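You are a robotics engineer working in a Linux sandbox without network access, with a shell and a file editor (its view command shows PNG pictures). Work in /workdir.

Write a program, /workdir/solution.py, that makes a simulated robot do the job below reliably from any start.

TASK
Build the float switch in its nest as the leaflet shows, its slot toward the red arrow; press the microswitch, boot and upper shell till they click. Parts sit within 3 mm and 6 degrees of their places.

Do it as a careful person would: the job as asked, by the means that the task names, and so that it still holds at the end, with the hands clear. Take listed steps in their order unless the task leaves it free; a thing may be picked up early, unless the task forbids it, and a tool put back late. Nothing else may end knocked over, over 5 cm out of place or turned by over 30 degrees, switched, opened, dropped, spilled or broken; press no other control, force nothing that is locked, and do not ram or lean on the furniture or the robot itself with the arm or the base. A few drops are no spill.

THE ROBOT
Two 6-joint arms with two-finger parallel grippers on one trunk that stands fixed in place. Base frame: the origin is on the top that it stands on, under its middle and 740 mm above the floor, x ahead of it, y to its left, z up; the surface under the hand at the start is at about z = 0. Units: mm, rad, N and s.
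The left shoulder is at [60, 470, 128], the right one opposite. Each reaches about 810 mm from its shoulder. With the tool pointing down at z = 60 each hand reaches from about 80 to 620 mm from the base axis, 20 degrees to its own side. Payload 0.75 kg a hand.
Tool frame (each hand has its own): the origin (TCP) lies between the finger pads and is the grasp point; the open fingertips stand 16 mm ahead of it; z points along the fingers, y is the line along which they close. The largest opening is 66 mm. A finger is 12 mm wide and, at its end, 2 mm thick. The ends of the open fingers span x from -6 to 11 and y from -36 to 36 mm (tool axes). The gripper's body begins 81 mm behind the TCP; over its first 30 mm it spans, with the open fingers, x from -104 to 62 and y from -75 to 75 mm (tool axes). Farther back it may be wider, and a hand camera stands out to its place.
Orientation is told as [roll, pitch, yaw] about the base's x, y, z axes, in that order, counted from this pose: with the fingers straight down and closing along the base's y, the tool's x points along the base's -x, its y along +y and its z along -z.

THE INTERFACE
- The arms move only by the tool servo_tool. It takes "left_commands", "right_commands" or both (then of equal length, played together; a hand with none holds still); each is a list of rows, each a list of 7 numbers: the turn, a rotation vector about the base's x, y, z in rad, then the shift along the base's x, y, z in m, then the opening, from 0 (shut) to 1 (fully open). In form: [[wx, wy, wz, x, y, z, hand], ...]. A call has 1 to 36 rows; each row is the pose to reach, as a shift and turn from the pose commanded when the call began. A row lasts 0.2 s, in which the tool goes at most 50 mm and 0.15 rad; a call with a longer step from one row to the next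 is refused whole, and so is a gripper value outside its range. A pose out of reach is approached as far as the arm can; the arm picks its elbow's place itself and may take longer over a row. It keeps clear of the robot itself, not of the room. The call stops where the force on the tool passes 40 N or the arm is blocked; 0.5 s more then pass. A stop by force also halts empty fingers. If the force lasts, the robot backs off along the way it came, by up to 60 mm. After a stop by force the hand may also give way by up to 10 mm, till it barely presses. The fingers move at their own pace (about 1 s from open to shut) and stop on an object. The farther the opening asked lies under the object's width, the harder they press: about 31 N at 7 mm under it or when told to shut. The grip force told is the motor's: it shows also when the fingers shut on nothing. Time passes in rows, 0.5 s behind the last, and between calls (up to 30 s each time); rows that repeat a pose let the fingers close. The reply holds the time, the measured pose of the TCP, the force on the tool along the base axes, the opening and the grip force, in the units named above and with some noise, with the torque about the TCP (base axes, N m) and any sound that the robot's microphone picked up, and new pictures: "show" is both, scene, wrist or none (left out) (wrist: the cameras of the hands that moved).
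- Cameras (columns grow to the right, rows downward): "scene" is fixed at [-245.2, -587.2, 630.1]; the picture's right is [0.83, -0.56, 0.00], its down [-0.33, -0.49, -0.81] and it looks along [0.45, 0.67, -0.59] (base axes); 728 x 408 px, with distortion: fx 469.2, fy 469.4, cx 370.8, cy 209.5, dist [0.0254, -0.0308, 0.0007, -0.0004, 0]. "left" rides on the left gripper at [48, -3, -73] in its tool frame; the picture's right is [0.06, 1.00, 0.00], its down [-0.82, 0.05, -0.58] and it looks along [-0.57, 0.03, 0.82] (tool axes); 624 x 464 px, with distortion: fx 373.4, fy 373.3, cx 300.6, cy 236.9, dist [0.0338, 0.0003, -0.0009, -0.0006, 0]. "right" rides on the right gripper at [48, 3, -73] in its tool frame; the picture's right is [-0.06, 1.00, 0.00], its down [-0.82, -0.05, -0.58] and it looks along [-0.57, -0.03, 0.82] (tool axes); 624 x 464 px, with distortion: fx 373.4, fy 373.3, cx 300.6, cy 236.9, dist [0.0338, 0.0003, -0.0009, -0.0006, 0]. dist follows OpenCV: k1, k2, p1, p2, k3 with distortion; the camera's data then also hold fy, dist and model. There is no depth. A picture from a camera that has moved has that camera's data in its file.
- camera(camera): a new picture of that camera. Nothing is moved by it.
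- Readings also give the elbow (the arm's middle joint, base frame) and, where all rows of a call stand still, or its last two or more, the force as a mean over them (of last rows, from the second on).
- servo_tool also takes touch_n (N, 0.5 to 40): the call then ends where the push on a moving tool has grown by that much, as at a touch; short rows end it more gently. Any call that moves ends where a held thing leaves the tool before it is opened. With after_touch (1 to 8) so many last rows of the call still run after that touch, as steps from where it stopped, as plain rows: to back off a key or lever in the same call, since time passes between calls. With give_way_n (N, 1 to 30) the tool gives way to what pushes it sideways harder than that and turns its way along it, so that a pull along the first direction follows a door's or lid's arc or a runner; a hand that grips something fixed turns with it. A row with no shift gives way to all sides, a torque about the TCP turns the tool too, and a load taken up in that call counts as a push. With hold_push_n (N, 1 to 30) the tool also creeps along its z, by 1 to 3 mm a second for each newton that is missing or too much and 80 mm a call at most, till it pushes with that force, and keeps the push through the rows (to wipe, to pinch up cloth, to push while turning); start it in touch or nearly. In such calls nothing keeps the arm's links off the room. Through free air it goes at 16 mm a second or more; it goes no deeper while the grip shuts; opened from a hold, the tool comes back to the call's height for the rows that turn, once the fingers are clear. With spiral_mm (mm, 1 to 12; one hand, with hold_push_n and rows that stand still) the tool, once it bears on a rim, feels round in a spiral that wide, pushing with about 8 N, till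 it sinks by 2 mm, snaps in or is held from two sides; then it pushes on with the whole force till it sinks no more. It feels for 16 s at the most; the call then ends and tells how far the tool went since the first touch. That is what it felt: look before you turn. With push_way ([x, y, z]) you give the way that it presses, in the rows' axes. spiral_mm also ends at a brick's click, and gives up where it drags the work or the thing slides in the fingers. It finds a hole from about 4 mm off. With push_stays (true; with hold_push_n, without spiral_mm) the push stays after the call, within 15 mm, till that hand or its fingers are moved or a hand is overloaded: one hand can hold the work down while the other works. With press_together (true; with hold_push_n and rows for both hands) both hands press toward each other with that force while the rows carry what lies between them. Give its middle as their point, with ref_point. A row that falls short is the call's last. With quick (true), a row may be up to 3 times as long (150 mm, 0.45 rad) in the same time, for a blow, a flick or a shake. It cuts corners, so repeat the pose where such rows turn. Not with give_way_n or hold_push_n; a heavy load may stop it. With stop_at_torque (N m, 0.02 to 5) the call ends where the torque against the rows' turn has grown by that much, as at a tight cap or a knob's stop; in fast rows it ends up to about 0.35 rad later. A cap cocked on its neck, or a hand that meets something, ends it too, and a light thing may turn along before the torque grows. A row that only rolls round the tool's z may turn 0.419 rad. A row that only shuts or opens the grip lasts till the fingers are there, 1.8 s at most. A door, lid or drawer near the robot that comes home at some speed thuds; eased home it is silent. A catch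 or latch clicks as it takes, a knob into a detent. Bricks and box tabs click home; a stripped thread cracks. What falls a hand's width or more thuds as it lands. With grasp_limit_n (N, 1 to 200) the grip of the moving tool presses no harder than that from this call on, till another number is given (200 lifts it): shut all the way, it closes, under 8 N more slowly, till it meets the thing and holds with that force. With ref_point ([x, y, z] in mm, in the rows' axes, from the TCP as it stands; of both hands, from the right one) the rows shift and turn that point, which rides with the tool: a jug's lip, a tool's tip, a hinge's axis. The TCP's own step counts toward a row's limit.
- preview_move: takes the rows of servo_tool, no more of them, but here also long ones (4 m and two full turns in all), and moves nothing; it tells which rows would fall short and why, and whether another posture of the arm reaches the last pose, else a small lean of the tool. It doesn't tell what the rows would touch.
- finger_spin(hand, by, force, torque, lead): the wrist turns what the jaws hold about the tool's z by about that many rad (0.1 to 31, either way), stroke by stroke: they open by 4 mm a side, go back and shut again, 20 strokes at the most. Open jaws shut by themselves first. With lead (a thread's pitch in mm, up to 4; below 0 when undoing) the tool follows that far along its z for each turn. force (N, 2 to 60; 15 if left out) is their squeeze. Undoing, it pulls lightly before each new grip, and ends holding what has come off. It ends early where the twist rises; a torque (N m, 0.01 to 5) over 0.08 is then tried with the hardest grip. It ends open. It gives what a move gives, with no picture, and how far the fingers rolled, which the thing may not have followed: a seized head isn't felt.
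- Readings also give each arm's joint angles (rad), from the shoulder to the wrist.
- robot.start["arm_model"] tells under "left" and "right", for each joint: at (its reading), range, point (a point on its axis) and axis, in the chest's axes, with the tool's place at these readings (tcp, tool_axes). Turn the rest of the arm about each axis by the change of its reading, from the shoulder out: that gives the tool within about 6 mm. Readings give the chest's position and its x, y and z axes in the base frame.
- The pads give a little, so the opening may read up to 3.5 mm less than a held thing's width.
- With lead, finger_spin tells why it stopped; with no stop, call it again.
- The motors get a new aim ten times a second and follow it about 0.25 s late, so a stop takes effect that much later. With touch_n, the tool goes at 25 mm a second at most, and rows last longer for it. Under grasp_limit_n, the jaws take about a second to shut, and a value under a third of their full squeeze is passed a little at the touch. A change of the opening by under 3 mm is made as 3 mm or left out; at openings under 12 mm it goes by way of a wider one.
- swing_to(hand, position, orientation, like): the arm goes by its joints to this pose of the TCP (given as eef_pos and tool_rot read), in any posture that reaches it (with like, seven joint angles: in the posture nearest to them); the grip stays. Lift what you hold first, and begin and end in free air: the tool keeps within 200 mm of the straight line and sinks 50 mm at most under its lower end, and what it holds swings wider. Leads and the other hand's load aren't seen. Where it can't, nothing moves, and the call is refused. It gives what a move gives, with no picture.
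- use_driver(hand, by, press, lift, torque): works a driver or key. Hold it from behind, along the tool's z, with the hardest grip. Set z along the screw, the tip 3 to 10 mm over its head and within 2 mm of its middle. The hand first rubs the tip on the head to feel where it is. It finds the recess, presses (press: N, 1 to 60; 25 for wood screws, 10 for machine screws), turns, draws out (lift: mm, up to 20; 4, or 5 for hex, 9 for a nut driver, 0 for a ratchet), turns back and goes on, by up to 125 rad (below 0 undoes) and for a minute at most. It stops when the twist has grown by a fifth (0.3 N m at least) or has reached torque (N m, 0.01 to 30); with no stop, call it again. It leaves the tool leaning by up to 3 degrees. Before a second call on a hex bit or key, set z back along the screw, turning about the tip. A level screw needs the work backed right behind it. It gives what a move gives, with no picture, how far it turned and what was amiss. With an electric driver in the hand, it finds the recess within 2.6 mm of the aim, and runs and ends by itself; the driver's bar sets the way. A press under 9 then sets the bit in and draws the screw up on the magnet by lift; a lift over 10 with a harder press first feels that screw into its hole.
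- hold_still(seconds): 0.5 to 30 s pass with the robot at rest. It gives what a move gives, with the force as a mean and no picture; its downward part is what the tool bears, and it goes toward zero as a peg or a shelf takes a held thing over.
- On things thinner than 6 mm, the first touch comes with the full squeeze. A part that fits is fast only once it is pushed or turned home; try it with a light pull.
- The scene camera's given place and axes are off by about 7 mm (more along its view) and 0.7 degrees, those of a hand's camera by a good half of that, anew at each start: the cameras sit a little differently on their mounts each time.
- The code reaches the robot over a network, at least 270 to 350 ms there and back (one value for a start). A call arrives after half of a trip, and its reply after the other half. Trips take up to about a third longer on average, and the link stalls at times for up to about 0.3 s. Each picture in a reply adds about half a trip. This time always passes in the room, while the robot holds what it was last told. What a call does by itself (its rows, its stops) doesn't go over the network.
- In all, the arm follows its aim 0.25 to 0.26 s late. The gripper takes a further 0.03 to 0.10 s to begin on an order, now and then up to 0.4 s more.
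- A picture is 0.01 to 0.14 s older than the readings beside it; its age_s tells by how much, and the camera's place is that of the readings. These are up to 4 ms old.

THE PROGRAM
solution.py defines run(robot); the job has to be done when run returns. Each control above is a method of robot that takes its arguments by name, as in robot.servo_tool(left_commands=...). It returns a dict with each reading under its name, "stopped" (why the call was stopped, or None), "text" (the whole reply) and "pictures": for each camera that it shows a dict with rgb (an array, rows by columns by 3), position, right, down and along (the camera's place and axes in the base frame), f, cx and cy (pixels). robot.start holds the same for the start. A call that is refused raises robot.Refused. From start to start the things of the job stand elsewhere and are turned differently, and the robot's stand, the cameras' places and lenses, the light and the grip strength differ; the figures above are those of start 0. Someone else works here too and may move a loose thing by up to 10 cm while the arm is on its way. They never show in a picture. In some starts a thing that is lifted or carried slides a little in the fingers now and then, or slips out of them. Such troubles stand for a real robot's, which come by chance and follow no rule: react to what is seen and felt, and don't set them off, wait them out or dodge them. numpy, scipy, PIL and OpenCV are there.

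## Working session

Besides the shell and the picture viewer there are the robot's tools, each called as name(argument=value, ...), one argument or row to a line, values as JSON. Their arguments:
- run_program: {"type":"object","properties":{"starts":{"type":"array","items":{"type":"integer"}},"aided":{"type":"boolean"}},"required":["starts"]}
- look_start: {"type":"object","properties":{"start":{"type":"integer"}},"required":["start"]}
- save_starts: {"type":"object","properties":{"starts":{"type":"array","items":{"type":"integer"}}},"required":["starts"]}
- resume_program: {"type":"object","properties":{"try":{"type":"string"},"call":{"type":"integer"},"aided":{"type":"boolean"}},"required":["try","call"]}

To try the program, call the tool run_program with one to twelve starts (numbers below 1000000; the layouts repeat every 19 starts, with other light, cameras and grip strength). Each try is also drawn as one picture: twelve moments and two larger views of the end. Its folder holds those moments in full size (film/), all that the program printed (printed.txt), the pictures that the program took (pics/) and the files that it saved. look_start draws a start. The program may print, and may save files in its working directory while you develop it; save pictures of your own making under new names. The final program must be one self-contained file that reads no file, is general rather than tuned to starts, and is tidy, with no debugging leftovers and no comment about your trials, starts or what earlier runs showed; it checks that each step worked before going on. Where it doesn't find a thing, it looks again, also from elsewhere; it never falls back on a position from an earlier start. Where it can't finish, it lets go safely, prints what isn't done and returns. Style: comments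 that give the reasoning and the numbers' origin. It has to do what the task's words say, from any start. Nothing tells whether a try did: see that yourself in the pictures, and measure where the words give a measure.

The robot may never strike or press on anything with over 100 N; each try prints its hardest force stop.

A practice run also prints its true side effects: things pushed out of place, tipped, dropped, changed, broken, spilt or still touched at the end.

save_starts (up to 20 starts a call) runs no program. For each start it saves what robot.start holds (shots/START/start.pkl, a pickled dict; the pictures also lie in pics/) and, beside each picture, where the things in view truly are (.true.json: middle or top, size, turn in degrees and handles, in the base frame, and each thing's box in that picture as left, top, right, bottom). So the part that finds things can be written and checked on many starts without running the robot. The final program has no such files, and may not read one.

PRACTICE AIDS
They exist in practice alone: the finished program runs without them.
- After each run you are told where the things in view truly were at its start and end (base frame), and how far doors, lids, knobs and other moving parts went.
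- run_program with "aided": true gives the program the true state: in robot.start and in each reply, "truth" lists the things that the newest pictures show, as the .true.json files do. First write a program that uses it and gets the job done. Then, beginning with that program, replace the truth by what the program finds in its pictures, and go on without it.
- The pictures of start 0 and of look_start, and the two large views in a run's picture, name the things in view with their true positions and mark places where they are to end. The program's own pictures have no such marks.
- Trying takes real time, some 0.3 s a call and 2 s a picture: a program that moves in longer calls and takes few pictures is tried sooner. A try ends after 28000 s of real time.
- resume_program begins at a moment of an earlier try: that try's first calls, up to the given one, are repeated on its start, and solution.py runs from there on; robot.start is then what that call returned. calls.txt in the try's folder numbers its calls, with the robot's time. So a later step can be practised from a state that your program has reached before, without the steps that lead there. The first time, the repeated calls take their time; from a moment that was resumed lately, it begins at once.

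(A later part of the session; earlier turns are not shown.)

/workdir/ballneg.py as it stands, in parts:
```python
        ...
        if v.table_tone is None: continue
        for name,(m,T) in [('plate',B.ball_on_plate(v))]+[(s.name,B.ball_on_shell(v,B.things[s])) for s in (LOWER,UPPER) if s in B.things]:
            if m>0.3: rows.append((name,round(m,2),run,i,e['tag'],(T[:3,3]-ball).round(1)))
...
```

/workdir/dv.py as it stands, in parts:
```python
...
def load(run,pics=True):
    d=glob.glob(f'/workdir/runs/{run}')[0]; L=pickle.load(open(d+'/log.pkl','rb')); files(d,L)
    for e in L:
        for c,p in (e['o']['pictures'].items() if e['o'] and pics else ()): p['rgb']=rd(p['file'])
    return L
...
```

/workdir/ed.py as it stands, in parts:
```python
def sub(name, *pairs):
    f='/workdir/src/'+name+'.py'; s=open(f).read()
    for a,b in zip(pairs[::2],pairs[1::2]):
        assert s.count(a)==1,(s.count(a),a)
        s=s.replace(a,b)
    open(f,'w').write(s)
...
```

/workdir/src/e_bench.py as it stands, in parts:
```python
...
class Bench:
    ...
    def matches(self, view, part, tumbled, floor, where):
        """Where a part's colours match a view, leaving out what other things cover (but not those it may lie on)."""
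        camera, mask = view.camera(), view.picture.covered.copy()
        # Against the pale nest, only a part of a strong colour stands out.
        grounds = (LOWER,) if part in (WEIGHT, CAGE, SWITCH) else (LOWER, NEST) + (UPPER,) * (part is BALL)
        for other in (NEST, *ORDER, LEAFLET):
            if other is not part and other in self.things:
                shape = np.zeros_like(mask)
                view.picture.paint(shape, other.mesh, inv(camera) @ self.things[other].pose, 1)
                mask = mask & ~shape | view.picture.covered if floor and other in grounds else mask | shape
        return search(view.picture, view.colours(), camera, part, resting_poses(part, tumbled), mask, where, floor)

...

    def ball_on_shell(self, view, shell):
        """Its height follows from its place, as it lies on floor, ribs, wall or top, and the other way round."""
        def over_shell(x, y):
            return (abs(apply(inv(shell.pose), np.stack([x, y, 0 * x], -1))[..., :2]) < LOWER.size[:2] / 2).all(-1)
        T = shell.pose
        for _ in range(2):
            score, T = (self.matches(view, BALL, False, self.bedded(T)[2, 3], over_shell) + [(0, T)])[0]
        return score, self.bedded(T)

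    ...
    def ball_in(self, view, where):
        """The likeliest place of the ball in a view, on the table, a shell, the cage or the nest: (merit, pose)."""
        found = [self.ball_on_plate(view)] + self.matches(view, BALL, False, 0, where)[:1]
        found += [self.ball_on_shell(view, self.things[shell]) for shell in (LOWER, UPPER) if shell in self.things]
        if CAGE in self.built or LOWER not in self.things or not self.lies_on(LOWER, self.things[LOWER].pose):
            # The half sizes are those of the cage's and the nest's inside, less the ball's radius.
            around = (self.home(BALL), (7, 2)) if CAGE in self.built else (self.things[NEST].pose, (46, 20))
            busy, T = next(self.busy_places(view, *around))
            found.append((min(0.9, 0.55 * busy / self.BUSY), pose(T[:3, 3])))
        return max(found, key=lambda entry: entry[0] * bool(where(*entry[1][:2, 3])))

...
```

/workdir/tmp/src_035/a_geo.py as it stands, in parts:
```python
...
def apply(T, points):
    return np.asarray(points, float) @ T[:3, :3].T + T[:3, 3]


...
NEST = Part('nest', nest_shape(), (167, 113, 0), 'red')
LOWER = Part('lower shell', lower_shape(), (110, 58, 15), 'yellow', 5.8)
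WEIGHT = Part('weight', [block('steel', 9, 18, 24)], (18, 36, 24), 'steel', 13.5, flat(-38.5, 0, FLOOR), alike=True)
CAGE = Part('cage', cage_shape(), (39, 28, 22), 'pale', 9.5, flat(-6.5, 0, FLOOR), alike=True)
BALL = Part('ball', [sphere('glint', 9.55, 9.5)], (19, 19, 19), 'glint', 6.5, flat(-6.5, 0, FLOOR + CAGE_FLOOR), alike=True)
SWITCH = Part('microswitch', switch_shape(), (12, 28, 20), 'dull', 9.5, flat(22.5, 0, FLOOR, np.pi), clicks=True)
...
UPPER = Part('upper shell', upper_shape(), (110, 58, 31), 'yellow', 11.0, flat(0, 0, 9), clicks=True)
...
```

```bash
cd /workdir && cat src/h_job.py && python - <<E
import pickle
rows=pickle.load(open('tmp/ballneg.pkl','rb'))
import numpy as np
for r in sorted([r for r in rows if r[0]=='upper shell'],key=lambda r:-r[1])[:25]: print(r)
E
```

```text
# ---------------------------------------------------------------- the job

class Job:
    """Both hands at the bench. One works at a time, while the other is parked."""

    TRIES = 20  # moves and searches for one part; it needs up to 3, and each slip adds 2 or 3

    def __init__(self, robot):
        self.hands = [Hand(robot, side) for side in ('left', 'right')]
        self.bench, self.asides = Bench(self.hands), cycle([0, 50, -40])
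        for hand in self.hands:
            hand.bench = self.bench

    def survey(self):
        """Pictures of the whole table, each hand of its half, and each time from other places than the last."""
        views, aside = [], next(self.asides)
        for hand in self.hands:
            self.make_way(hand)
            hand.aimed_opening = FULL_OPENING
            # The fingers leave free a strip of about 25 degrees, so these views overlap by half.
            for y, pitches in ((260, (-8, 4, 16, 28)), (100, (33, 21, 9, -3))):
                for pitch in pitches:
                    station = hand.station(y + aside, pitch + aside / 10)
                    if hand.solve(station) is not None:
                        hand.travel(station)
                        views.append(View(hand))
            hand.park()
        return views

    def calibrate(self):
        """Each camera sees its own fingers, and then the nest from many sides: that tells how the arm's
        readings are off. The leaflet, by which the table's free top is known, is placed anew as that improves."""
        bench = self.bench
        for hand in self.hands:
            hand.swing(hand.solve(hand.station(360)))
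        for hand in self.hands:
            hand.see_fingers()
        mark('survey')
        views = []
        for _ in range(3):
            views += self.survey()
            bench.find_leaflet(views)
            bench.find_nest(views)
            if NEST in bench.things:
                break
        else:
            raise GiveUp('the nest is not to be seen')
        bench.find_leaflet(views)
        mark('nest')
        for hand in self.hands:
            for yaw, roll, pitch, distance in ((0, 0, 0, 230), (50, 0, 20, 200), (100, 15, 0, 200), (100, 0, 0, 170),
                                               (0, 0, -20, 200), (-50, 0, 0, 170)):
                turns = [tool_turn(-hand.sign * np.radians(yaw), np.radians([-hand.sign * (roll + more), pitch]))
                         for more in (0, 10, 20, 30)]
                view = hand.view_from(bench.things[NEST].pose[:3, 3], distance, turns)
                if view and bench.sight_nest(view):
                    views.append(view)
            hand.park()
        bench.find_leaflet(views)
        bench.find_parts(views, ORDER)
        bench.scene.lasting = len(bench.scene.sightings)

    def look_down(self, T, distance, yaw):
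        """A view of a place from above, by the hand on its side or else by the other; None if neither gets there."""
        for hand in sorted(self.hands, key=lambda hand: -hand.sign * T[1, 3]):
            self.make_way(hand)
            hand.aimed_opening = FULL_OPENING
            turns = [tool_turn(-hand.sign * yaw, np.radians([-hand.sign * roll, pitch]))
                     for roll in (0, 15, 30) for pitch in (0, 15, 30, -15)]
            view = hand.view_from(T[:3, 3] * [1, 1, 0], distance, turns)
            if view:
                return view
        return None

    def take_stock(self, part):
        """Look for a part where it was last: from near, from higher up and from another side.
        Then look at what a mishap may have moved beside it."""
        bench = self.bench
        for distance, yaw in ((180, 0), (290, 0), (180, 1.3)):
            if part not in bench.things:
                bench.note(part, bench.last_seen[part])
            view = self.look_down(bench.things[part].pose, distance, yaw)
            if view and bench.in_view(view, NEST):
                bench.sight(view, NEST, 6, 0.7)
            # It may have dropped straight into its place.
            due = view and part is self.left_to_do()[0] and not part.clicks
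            if due and apart(bench.things[part].pose, bench.home(part), 0) < 30 and bench.in_place(view, part, 0.68):
                bench.count_as_built(part)
                break
            if view and bench.locate(view, part, 9):
                view.arm.take_in(view)
                break
            bench.lose(part)
        for other in ORDER if view else ():
            if other is part or other not in bench.things or not bench.in_view(view, other):
                continue
            if other not in bench.built:
                if not bench.locate(view, other, 3):
                    bench.lose(other)
            elif other in (WEIGHT, CAGE, BALL) and not bench.in_place(view, other):
                bench.built.remove(other)
                bench.lose(other)

    def find(self, part):
        """Look for a part: round where it was last, then over the whole table and closely at the nest."""
        bench = self.bench
        if part in bench.things or part in bench.last_seen:
            self.take_stock(part)
        if part not in bench.things:
            views = self.survey() + [self.look_down(bench.things[NEST].pose, 220, yaw) for yaw in (0, 1.3)]
            bench.find_parts([view for view in views if view], ORDER, fallen=True)
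        if part not in bench.things:
            print(f'The {part.name} is not to be seen.')

    def make_way(self, hand):
        for other in self.hands:
            if other is not hand:
                other.park()

    def check_ball(self):
        """Pressing the other parts home may have set the ball rolling: see to it before the upper shell hides it."""
        bench, move = self.bench, Planner(self.bench, self.hands, BALL).touch_ball()
        if move:
            mark('check ball')
            self.make_way(move.arm)
            if move.arm.centre_ball(move):
                return
        views = (self.look_down(bench.home(BALL), 180, yaw) for yaw in (0, 1.3))
        if not any(view and bench.in_place(view, BALL) for view in views):
            bench.built.remove(BALL)
            bench.lose(BALL)
            raise Moved('the ball is no longer in its cage')

    def shift(self, part, clear_away):
        """One move of a part, into the nest or on the way there."""
        move = Planner(self.bench, self.hands, part).plan(clear_away)
        if not move:
            raise Trouble(f'no hand can take the {part.name}')
        if part is UPPER and move.into_nest and not self.bench.lies_on(part, self.bench.things[part].pose):
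            self.check_ball()
        hand = move.arm
        trace('MOVE', part.name, hand.side, 'into nest' if move.into_nest else move.goal[:3, 3], 'tilt', round(np.degrees(np.arccos(min(1, -(self.bench.things[part].pose @ move.grip)[2, 2])))), 'cost', round(move.cost, 1), 'at', self.bench.things[part].pose[:3, 3])
        self.make_way(hand)
        self.bench.failures.append(move)
        mark('pick ' + part.name)
        if not move.width:
            hand.drag(move)
        elif move.into_nest:
            hand.pick(move)
            mark('in ' + part.name)
            hand.set_in()
        else:
            hand.pick(move)
            mark('put ' + part.name)
            hand.put_down(move.goal)
        self.bench.failures.pop()

    def left_to_do(self):
        return [part for part in ORDER if part not in self.bench.built]

    def next_part(self, tries):
        """The part that is due by the leaflet, unless a later one must be seen to first: one whose place
        isn't known, since no hand can keep clear of that, or one that lies in the nest or the lower shell."""
        things, (due, *later) = self.bench.things, self.left_to_do()
        unseen = [part for part in later if part not in things and tries[part] < 3]
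        in_the_way = [part for part in later if part in things and self.bench.lies_on(part, things[part].pose)]
        return (unseen + in_the_way + [due])[0]

    def build(self):
        """Move part after part; after trouble, first get clear and find that part again."""
        tries, troubled = dict.fromkeys(ORDER, 0), None
        while self.left_to_do():
            part = troubled or self.next_part(tries)
            tries[part] += 1
            if tries[part] > self.TRIES:
                raise GiveUp(f"the {part.name} {'would not go in' if part in self.bench.things else 'was not found'}")
            try:
                if troubled or part not in self.bench.things:
                    mark('find ' + part.name)
                    for hand in self.hands:
                        hand.recover()
                    if part not in self.bench.built:
                        self.find(part)
                    troubled = None
                else:
                    self.shift(part, clear_away=part is not self.left_to_do()[0])
            except (Trouble, np.linalg.LinAlgError) as trouble:
                print(f'Trying again: {trouble}.')
                trace('TROUBLE', trouble)
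                troubled = None if isinstance(trouble, Moved) else part

    def wind_up(self):
        """Put down what a hand still holds and take both hands away."""
        for hand in self.hands:
            try:
                hand.recover()
                hand.park()
            except (Trouble, GiveUp) as trouble:
                print(f'The {hand.side} hand is not put away: {trouble}.')


def run(robot):
    job = Job(robot)
    try:
        job.calibrate()
        job.build()
        print('The float switch is built.')
    except Exception as reason:  # whatever it is, no hand may be left holding or pressing on something
        trace(traceback.format_exc())
        print(f"Not done, as {reason}. Still to go in: {', '.join(part.name for part in job.left_to_do())}.")
    job.wind_up()
('upper shell', 0.63, '035_start1026', 27, 'nest', array([-239.8, -351.8,   31. ]))
('upper shell', 0.58, '022_start57', 27, 'nest', array([-239.6, -351.8,   31. ]))
('upper shell', 0.58, '035_start1110', 28, 'nest', array([  41.6, -271.5,   29.9]))
('upper shell', 0.54, '035_start65', 28, 'nest', array([  43. , -272.2,   29.6]))
('upper shell', 0.5, '035_start1091', 20, 'survey', array([  36.6, -185.5,   31. ]))
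('upper shell', 0.48, '022_start53', 27, 'nest', array([   8.2, -214.4,   22.7]))
('upper shell', 0.44, '035_start1110', 20, 'survey', array([  36.1, -183.2,   30.8]))
('upper shell', 0.36, '022_start53', 28, 'nest', array([  10.6, -223.4,   22.9]))
('upper shell', 0.33, '022_start51', 21, 'survey', array([-113.3, -205.2,   26.9]))
('upper shell', 0.32, '035_start1156', 20, 'survey', array([-107.1, -267. ,   16.1]))
```

```bash
cd /workdir && cat src/g_hand.py
```

```text
# ---------------------------------------------------------------- what a hand does

def tip_height(T):
    return apply(T, TIP)[2]


class Hand(Arm):
    """An arm with its camera and jaws. It nears everything in steps and corrects each by what it sees."""

    bench = move = None

    def travel(self, goal, look=True):
        """Go to a pose over all that stands on the table, no higher than leaves 10 mm of room."""
        points = self.bench.obstacles(self.load and self.load.part)
        opening = max(self.opening, self.aimed_opening)
        stride = 35 if not self.load else 12 if self.load.part is BALL else 25  # a ball that slips out rolls on
        # Where a hand that turns would sweep the leaflet, it first draws back to x = 330.
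        for height, farthest in product((50, 80, 120, 170), (np.inf, 330)):
            start, end = (pose((min(farthest - T[0, 3], 0), 0, max(height - tip_height(T), 0))) @ T
                          for T in (self.tool(), goal))
            if self.solve(start, self.q + self.errors[:6], -0.012) is None or self.solve(end) is None:
                continue
            up, over = self.line(start, 20), self.solve(end)
            shares = eased(max(abs(over - up[-1]).max() / 0.16, norm(end[:3, 3] - start[:3, 3]) / stride))
            across = [up[-1] + (over - up[-1]) * share for share in shares]
            if all(min(room(points, self.tool(q), opening, self.load)) > 10 for q in across[1:-1]):
                down = self.line(goal, 15, over) if apart(goal, end, 100) > 1 else []
                return self.follow(up + across + down, look)
        raise Trouble(f'the {self.side} hand has no free way there')

    def station(self, y, pitch=0.0):
        """A pose high over the table and before the leaflet: the wrist y mm out to its own side,
        the hand pitched back by pitch degrees."""
        R = tool_turn(0, (0, np.radians(pitch)))
        return pose((250, self.sign * y, 480) + 200 * R[:, 2], R)

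    def park(self):
        """Go where it is clear of the work and of the other hand."""
        if apart(self.tool(), self.station(360), 100) > 40:
            self.travel(self.station(360), look=False)

    def view_from(self, point, distance, turns):
        """Look at a point with the first of some tool turns that the arm can take up; None if it can't with any."""
        for R in turns:
            # The middle of what the fingers leave free of the picture lies 16 degrees off the tool's axis.
            T = pose(point - R @ (self.camera_mount()[:3, 3] + distance * np.array([-0.28, 0, 0.96])), R)
            reached = self.solve(T, spare=0.5 * Planner.SPARE + 0.02) is not None
            if reached and min(room(self.bench.obstacles(), T, FULL_OPENING)) > 25:
                self.travel(T)
                return View(self)
        return None

    def see_fingers(self):
        """See its own fingers, half and fully open; if they don't stand out, against another background."""
        for y, pitch in ((360, 0), (260, 10), (160, 20)):
            if pitch:
                self.travel(self.station(y, pitch), look=False)
            seen = False
            for opening in (30, FULL_OPENING):
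                self.jaws(opening, look=True)
                seen |= self.bench.scene.sight_fingers(View(self))
            if seen:
                return
        raise GiveUp(f'the {self.side} camera does not show its fingers')

    def take_in(self, view):
        """Bring what was sighted in a view to bear on where the hand, its load and the things are."""
        mount = self.camera_mount()
        self.bench.scene.solve()
        self.slop = view.slop if view.settled else self.slop
        if self.load:
            # The load was seen from the camera, so it moves with the camera's estimated mount.
            self.load.pose, self.load.guess = self.camera_mount() @ inv(mount) @ [self.load.pose, self.load.guess]

    def see_part(self, part, loose):
        """Tells whether the last picture shows a loose part."""
        view = View(self)
        if not self.bench.locate(view, part, loose):
            return False
        self.take_in(view)
        return True

    def see_work(self):
        """See the load and the nest with what is in it."""
        view = View(self)
        if self.load and not (self.holds() and self.bench.see_load(view)):
            raise Trouble(f'the {self.load.part.name} is not in the hand as it was')
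        for part in (NEST, LOWER):
            if part in self.bench.built and not self.bench.sight(view, part, 2):
                self.bench.sight(view, part, 6, 0.7)
        self.take_in(view)
        return view

    def holds(self):
        """Whether the jaws press on something other than each other; empty, they reach their aim within 3 mm."""
        return self.opening > self.aimed_opening + 3 and self.reply[self.side + '_grip_force'] > 5

    # ------------------------------------------------------------ taking

    def over_grip(self, back):
        """The tool's pose so far back along its fingers from the grip on the part, where that was seen last."""
        return self.bench.things[self.move.part].pose @ self.move.grip @ pose(-UP * back)

    def approach(self, move, backs):
        """Come in to a part in steps that end so many mm short of the grip, looking before each."""
        part, self.move, self.aimed_opening, self.heard = move.part, move, move.opening, ''
        planned = self.bench.things[part].pose
        self.travel(self.over_grip(Planner.BACK))
        # The survey has it to within 9 mm, a close view to within 2.
        for back, loose in zip(backs, (9, 2, 2)):
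            if not self.see_part(part, loose):
                if loose > 2:
                    self.bench.lose(part)
                raise Trouble(f'the {part.name} is not to be seen where it was')
            if apart(self.bench.things[part].pose, planned, 40) > 16:  # beyond the room that the plan has left
                self.bench.failures.pop()
                raise Moved(f'the {part.name} lies elsewhere than was thought')
            trace('   off', step_to(self.over_grip(0), self.tool()) * DEG)
            self.go(self.over_grip(back), 8, look=back > 0)

    def drag(self, move):
        """Draw a part over the table under the shut fingertips."""
        part, things = move.part, self.bench.things
        self.approach(move, [22])
        self.jaws(0)
        self.go(raised(self.over_grip(0), -5), 3, free=False)
        trace('   on top', step_to(self.tool(), self.over_grip(0)) * DEG, self.reply[self.side + '_force'])
        # The fingertips hold on it hardly better than it does on the table; at 15 N its own weight counts for little.
        shift = (move.goal - things[part].pose)[:3, 3]
        self.follow(self.line(pose(shift) @ self.tool(), 5), free=False, press=15)
        trace('   dragged', step_to(self.tool(), move.goal @ move.grip) * DEG, self.reply[self.side + '_force'])
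        # It may have stayed behind anywhere on the way.
        self.bench.note(part, pose(0.7 * shift) @ things[part].pose)
        self.bench.lose(part)
        self.go(raised(self.tool(), 40))

    def pick(self, move):
        """Take a part and lift it."""
        part, things, grip = move.part, self.bench.things, self.over_grip
        self.approach(move, [22, 7, 0])
        # A move ends within about 1.5 mm of its aim, unless the hand has met something.
        for _ in range(3):
            trace('   grip', step_to(grip(0), self.tool()) * DEG)
            if apart(self.tool(), grip(0), 0) < 1.8:
                break
            self.go(grip(0), 2, free=False)
        if apart(self.tool(), grip(0), 0) > 4:
            raise Trouble(f'something keeps the fingers from the {part.name}')
        # The jaws centre and square it, but along them it stays where it lay.
        off = apply(inv(self.tool()) @ things[part].pose, part.middle) - apply(inv(move.grip), part.middle)
        held = pose(off * [1, 0, 1]) @ inv(move.grip)
        # So far under its width, the jaws keep their full squeeze if it slides down to where it is narrower.
        self.jaws(move.width - 16)
        trace('   closed', self.opening, move.width, self.reply[self.side + '_grip_force'])
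        if not (self.holds() and -4.5 < self.opening - move.width < 2):  # the pads give by up to 3.5 mm
            raise Trouble(f'the jaws have not got the {part.name}')
        self.load = Thing(part, held)
        self.bench.lose(part)
        self.go(raised(self.tool(), 30), 8, look=True)
        self.see_load()

    def see_load(self):
        """Make sure that the load is still there, and see how it is held."""
        if not self.holds():
            raise Trouble(f'the {self.load.part.name} has slipped out of the jaws')
        self.bench.see_load(View(self))

    # ------------------------------------------------------------ putting down

    def bringing(self, goal):
        """The tool's pose that has the load at goal."""
        return goal @ inv(self.load.pose)

    def lean_on(self, q, forces):
        """Aim past the angles q so that the fingertips press down with these forces (N) in turn."""
        down = np.sign(self.push(q, 1)) * (abs(self.push(q, 1)) > 1e-4)
        self.send([self.lead(q, down) + self.push(q, force) for force in forces])

    def let_go(self, play):
        """Open by play mm, draw the fingers out, and look."""
        self.bench.last_seen[self.load.part], self.load = self.tool() @ self.load.pose, None
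        self.jaws(self.move.width + play)
        self.go(self.tool() @ pose(-UP * 35), 8, look=True)

    def put_down(self, goal):
        """Set the load on the table, and see where it has come to lie."""
        part = self.load.part
        self.travel(raised(self.bringing(goal), 20))
        self.see_load()
        self.go(raised(self.bringing(goal), 3), 6)
        # Away from the nest the table's height is sure to 3 mm only: go on till the hand stays behind.
        for depth in (2, 4, 6):
            self.go(raised(self.bringing(goal), -depth), 2, free=False)
            trace('   down', depth, step_to(self.tool(), self.bringing(goal)) * DEG, self.reply[self.side + '_force'])
            if tip_height(self.tool()) > tip_height(self.bringing(goal)) - depth + 1.2:
                break
        # Take the pressure off first, or the fingers would jump down as they open.
        self.send([(self.command + self.lead(self.q, 0)) / 2, self.lead(self.q, 0)])
        self.let_go(10)
        T = self.bench.last_seen[part]
        self.bench.things[part] = Thing(part, rested(part, T) if part is not BALL else pose(goal[:3, 3]))
        if not self.see_part(part, 4):
            self.bench.lose(part)

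    # ------------------------------------------------------------ building

    def home_of(self, part):
        """Like Bench.home, but turned the way the part is being set in."""
        return self.bench.things[NEST if part is LOWER else LOWER].pose @ self.move.goal

    def over_home(self, height):
        """The tool's pose that has the load so high over its place."""
        return raised(self.bringing(self.home_of(self.load.part)), height)

    def miss(self):
        """The step by which the load is off its place."""
        return step_to(self.tool(), self.over_home(0))

    def line_up(self, heights):
        """Come down over the place in steps of (height, tolerance), and at each correct by what is seen
        till no corner of the load is farther off than that."""
        for height, tolerance in heights:
            for _ in range(4):
                move = self.go if norm(self.miss()[3:5]) < 10 else self.travel
                move(self.over_home(height), look=True)
                self.see_work()
                trace('   hover', height, self.miss() * DEG)
                if norm(self.miss()[3:5]) + self.load.part.reach * abs(self.miss()[2]) < tolerance:
                    break

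    def press_home(self):
        """Lower the load into its place and press; tells whether it is home."""
        clicks = self.load.part.clicks
        self.go(self.over_home(0), 2, free=False)
        trace('   down', self.miss() * DEG, self.reply[self.side + '_force'], self.heard)
        for radius in (1.2, 2.2):
            if self.miss()[5] > 3:
                # It has caught on an edge: circle under light pressure till it slips in.
                level = self.over_home(self.miss()[5] - 2.5)
                ring = [self.solve_near(pose(at) @ level, self.q, 0.1) for at in circle(radius, 0, 8)]
                self.follow(ring + ring[:2], free=False)
                trace('   circled', self.miss() * DEG, self.reply[self.side + '_force'], self.heard)
                self.go(self.over_home(0), 2, free=False)
                trace('   down', self.miss() * DEG, self.reply[self.side + '_force'], self.heard)
        q = self.solve_near(self.over_home(0), self.q, 0.1)
        # Push fits take 6 to 30 N. Press harder by steps till it clicks, staying under the 40 N that stop the arm.
        for force in (4, 10, 16, 22, 28) if clicks else (4,):
            self.lean_on(q, (force - 3, force, force))
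            trace('   press', force, self.miss() * DEG, self.reply[self.side + '_force'], self.heard)
            if 'snap' in self.heard or norm(self.reply[self.side + '_force']) > 33:
                break
        down = self.miss()[5] < 2.5
        # Let off at once, the arm would spring up and jolt the work.
        self.lean_on(q, np.linspace(force, -1, force // 5 + 3)[1:])
        trace('   relaxed', self.miss() * DEG, self.reply[self.side + '_force'], self.heard)
        return 'snap' in self.heard if clicks else down

    def set_in(self):
        """Build the load in, let go, and make sure that it sits in its place."""
        part, things = self.load.part, self.bench.things
        if part is BALL:
            # The cage has no room for the fingers beside the ball: they stop 1 mm over its sides, and the ball drops in.
            self.line_up([(30, 2), (CAGE_SIDE + 1 - CAGE_FLOOR - BALL.grip, 0.9)])
        else:
            # At 32 mm it clears the parts beside it, at 13 the lower shell's lip and at 8 the ribs and the nest's frame.
            self.line_up([(32, 2), (13, 1), (8, 0.7)])
            if not self.press_home():
                self.line_up([(13, 1), (8, 0.6)])
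                if not self.press_home():
                    raise Trouble(f'the {part.name} does not go home')
        self.let_go(7)  # wider, the fingers would meet the lower shell's wall
        things[part] = Thing(part, self.home_of(part))
        if part is not LOWER:
            # It has half a millimetre of play in the nest.
            things[LOWER] = Thing(LOWER, things[LOWER].pose, (0.002, 0.002, 0.1, 5, 5, 0.3))
        view = self.see_work()
        # A part that has clicked is fast.
        if not (part.clicks or self.bench.in_place(view, part)):
            raise Trouble(f'the {part.name} is not to be seen in its place')
        self.bench.count_as_built(part)

    def centre_ball(self, move):
        """The ball has 7 mm to roll either way. Off its middle, roll it back under the shut fingertips,
        which go twice as far as it does. Tells whether it is seen in the cage."""
        def tips(along, height):
            return self.bench.home(BALL) @ pose((along, 0, height)) @ move.grip
        self.move, self.aimed_opening = move, move.opening
        self.travel(tips(0, 25))
        for _ in range(4):
            off = self.bench.ball_off_middle(self.see_work())
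            if off is None or abs(off) < 1.2:  # of the 3 mm allowed, 1 is kept for the upper shell's jolt
                break
            self.jaws(0)
            self.go(tips(1.5 * off, 6))
            for along, height in ((1.5 * off, -2), (-0.5 * off, -2), (-0.5 * off, 6)):
                self.go(tips(along, height), 1.5, free=False)
                trace('   roll', step_to(self.tool(), tips(along, height)) * DEG, self.reply[self.side + '_force'])
            self.aimed_opening = move.opening
            self.go(tips(0, 25), look=True)
        return off is not None

    def recover(self):
        """After trouble: get clear of the table, and put down what the jaws still hold."""
        if self.move and self.move.into_nest and self.move.part.clicks and 'snap' in self.heard:
            self.bench.count_as_built(self.move.part)
            self.load = None
        if self.load and not self.holds():
            part, T = self.load.part, self.tool() @ self.load.pose
            over_home = self.move.into_nest and norm(self.miss()[3:5]) < 10
            self.bench.last_seen[part], self.load = self.home_of(part) if over_home else rested(part, T), None
        if not self.load and tip_height(self.tool()) < 45:  # lower, the fingers may be round something
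            self.jaws(max(self.opening, self.move.width + 7))
            self.go(self.tool() @ pose(-UP * 40), 8)
        if self.load or not self.command_known:
            self.go(raised(self.tool(), max(65 - tip_height(self.tool()), 1)), 8)
        if not self.command_known:
            self.swing(self.q)  # on the spot, only to know the commanded pose again
        if self.load:
            move = Planner(self.bench, [self], self.load.part).way_out(self.move, self.tool() @ self.load.pose)
            if not move:
                raise GiveUp(f'there is no place to put the {self.load.part.name} down')
            self.move = move
            self.put_down(move.goal)
```

```bash
cd /workdir && python - <<'E'
from ed import *
sub('e_bench', """        grounds = (LOWER,) if part in (WEIGHT, CAGE, SWITCH) else (LOWER, NEST) + (UPPER,) * (part is BALL)
""", """        grounds = (LOWER,) if part in (WEIGHT, CAGE, SWITCH) else (LOWER, NEST)
""", """    def ball_on_shell(self, view, shell):
        \"\"\"Its height follows from its place, as it lies on floor, ribs, wall or top, and the other way round.\"\"\"
        def over_shell(x, y):
            return (abs(apply(inv(shell.pose), np.stack([x, y, 0 * x], -1))[..., :2]) < LOWER.size[:2] / 2).all(-1)
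        T = shell.pose
""", """    def ball_in_shell(self, view):
        \"\"\"Its height follows from its place, as it lies on the lower shell's floor, ribs or wall, and the other way round.\"\"\"
        def over_shell(x, y):
            return (abs(apply(inv(shell), np.stack([x, y, 0 * x], -1))[..., :2]) < LOWER.size[:2] / 2).all(-1)
        T = shell = self.things[LOWER].pose
""", """on the table, a shell, the cage or the nest: (merit, pose).""", """on the table, the nest or the lower shell: (merit, pose).""",
"""        found += [self.ball_on_shell(view, self.things[shell]) for shell in (LOWER, UPPER) if shell in self.things]
""", """        if LOWER in self.things:
            found.append(self.ball_in_shell(view))
""")
E
sed -i 's/\[(s.name,B.ball_on_shell(v,B.things\[s\])) for s in (LOWER,UPPER) if s in B.things\]/[(s.name,B.ball_in_shell(v)) for s in (LOWER,) if s in B.things]/' ballneg.py
./mk.sh; awk 'length>125 && !/^ *(trace|mark)\(/ {print FILENAME": "FNR": "length}' src/[a-h]_*.py; cat src/dev_run.py src/dev_log.py
```

```text
src/e_bench.py: 232: 126
import io, os, glob
class Saver(pickle.Pickler):
    def persistent_id(s, o):
        if isinstance(o, type) and o.__module__ == __name__: return ('class', o.__name__)
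        if isinstance(o, Part): return ('part', o.name)
        if isinstance(o, Logged): return ('robot', 0)
        if isinstance(o, Picture) or isinstance(o, dict) and 'pictures' in o: return ('none', 0)
class Loader(pickle.Unpickler):
    def persistent_load(s, k):
        return globals()[k[1]] if k[0] == 'class' else next(p for p in ORDER + [NEST, LEAFLET] if p.name == k[1]) if k[0] == 'part' else LOG[0] if k[0] == 'robot' and LOG else None
_shift = Job.shift
def shift(self, *a, **k):
    if LOG: Saver(open('state_%d_%.1f.pkl' % (len(LOG[0].log) - 1, LOG[0].last['clock']), 'wb')).dump(self)
    return _shift(self, *a, **k)
Job.shift = shift
_calibrate, _job_init = Job.calibrate, Job.__init__
def job_init(self, robot):
    robot.last = start = robot.start
    if start['clock'] < 1: return _job_init(self, robot)
    for f in sorted(glob.glob('/workdir/runs/*/state_*.pkl'))[::-1]:
        if abs(float(f.split('_')[-1][:-4]) - start['clock']) < 3:
            job = Loader(open(f, 'rb')).load()
            if all(norm(h.chain(h.q)[0][:3, 3] - start[h.side + '_eef_pos']) < 3 for h in job.hands if h.load is None and h.side in start['pictures']):
                trace('RESUMED', f); self.__dict__.update(job.__dict__); self.resumed = True
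                for h in self.hands: h.heard = ''; h.read(start); h.command_known = True
                return
    raise GiveUp('no saved state')
Job.__init__ = job_init
Job.calibrate = lambda self: None if getattr(self, 'resumed', 0) else _calibrate(self)
_run = run
def run(robot):
    robot = Logged(robot); LOG.append(robot); t0 = time.process_time()
    try: _run(robot)
    except Exception: traceback.print_exc(limit=-3); trace(traceback.format_exc())
    trace('END cpu', round(time.process_time() - t0), 'clock', robot.last['clock'], 'pics', sum(len(e['o']['pictures']) for e in robot.log if e['o']))
    robot.save(); open('trace.txt', 'w').write('\n'.join(TRACE) + '\n'); print(TRACE[-1])


import pickle, time, traceback, copy
np.set_printoptions(linewidth=220, suppress=True, precision=1)
class Logged:
    def __init__(s, robot):
        s._r, s.start, s.Refused, s.log, s.tag = robot, robot.start, robot.Refused, [], ''
        s.log.append(dict(name='start', kw={}, o=s.strip(robot.start), tag=''))
    def strip(s, o):
        o = dict(o); o['pictures'] = {k: {a: b for a, b in p.items() if a != 'rgb'} for k, p in o.get('pictures', {}).items()}; return o
    def __getattr__(s, name):
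        def call(**kw):
            e = dict(name=name, kw=copy.deepcopy(kw), o=None, tag=s.tag); s.log.append(e)
            o = getattr(s._r, name)(**kw); e['o'] = s.strip(o); s.last = o; return o
        return call
    def save(s): pickle.dump(s.log, open('log.pkl', 'wb'))
TRUTH = {'lower float shell': LOWER, 'ballast weight': WEIGHT, 'ball cage': CAGE, 'steel ball': BALL, 'microswitch': SWITCH, 'cable boot': BOOT, 'upper float shell': UPPER}
def truth(o):
    t = o.get('truth', []); t = t['things'] if isinstance(t, dict) else t
    return {TRUTH[a['name']]: a for a in t if a['name'] in TRUTH}
_follow = Arm.follow
def follow(self, path, look=False, free=True, press=0):
    lag = self.lag.copy(); q0 = self.q
    r = _follow(self, path, look, free, press)
    steps = np.diff(np.vstack([q0, *path]), axis=0)
    if hasattr(self.robot, 'log'): self.robot.log[-1]['move'] = dict(side=self.side, q0=q0, goal=path[-1], q=self.q, lag=lag, ways=np.sign(steps[-1]) * (abs(steps).sum(0) > .0006), last=steps[-1], n=len(path), free=free)
    return r
Arm.follow = follow
DEG = np.array([57.3] * 3 + [1] * 3)
TRACE = []
def trace(*a):
    TRACE.append((f'{len(LOG[0].log) - 1:4d} ' if LOG else '') + ' '.join(str(np.array(x)) if isinstance(x, list) and x and isinstance(x[0], float) else str(x) for x in a).replace('np.float64', '').replace('np.float32', ''))
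    if VERBOSE: print(TRACE[-1])
VERBOSE = False
LOG = []
def mark(tag):
    if LOG: LOG[0].tag = tag
_settle = EdgeFit.settle
def settle(self, *a, **k):
    r = _settle(self, *a, **k)
    if LOG: LOG[0].log[-1].setdefault('fits', []).append((getattr(self, 'name', None), self.T, self.score))
    return r
EdgeFit.settle = settle
_init = EdgeFit.__init__
def init(self, picture, mesh, *a, **k):
    _init(self, picture, mesh, *a, **k); self.name = next((p.name for p in ORDER + [NEST] if p.mesh is mesh), None)
EdgeFit.__init__ = init
```

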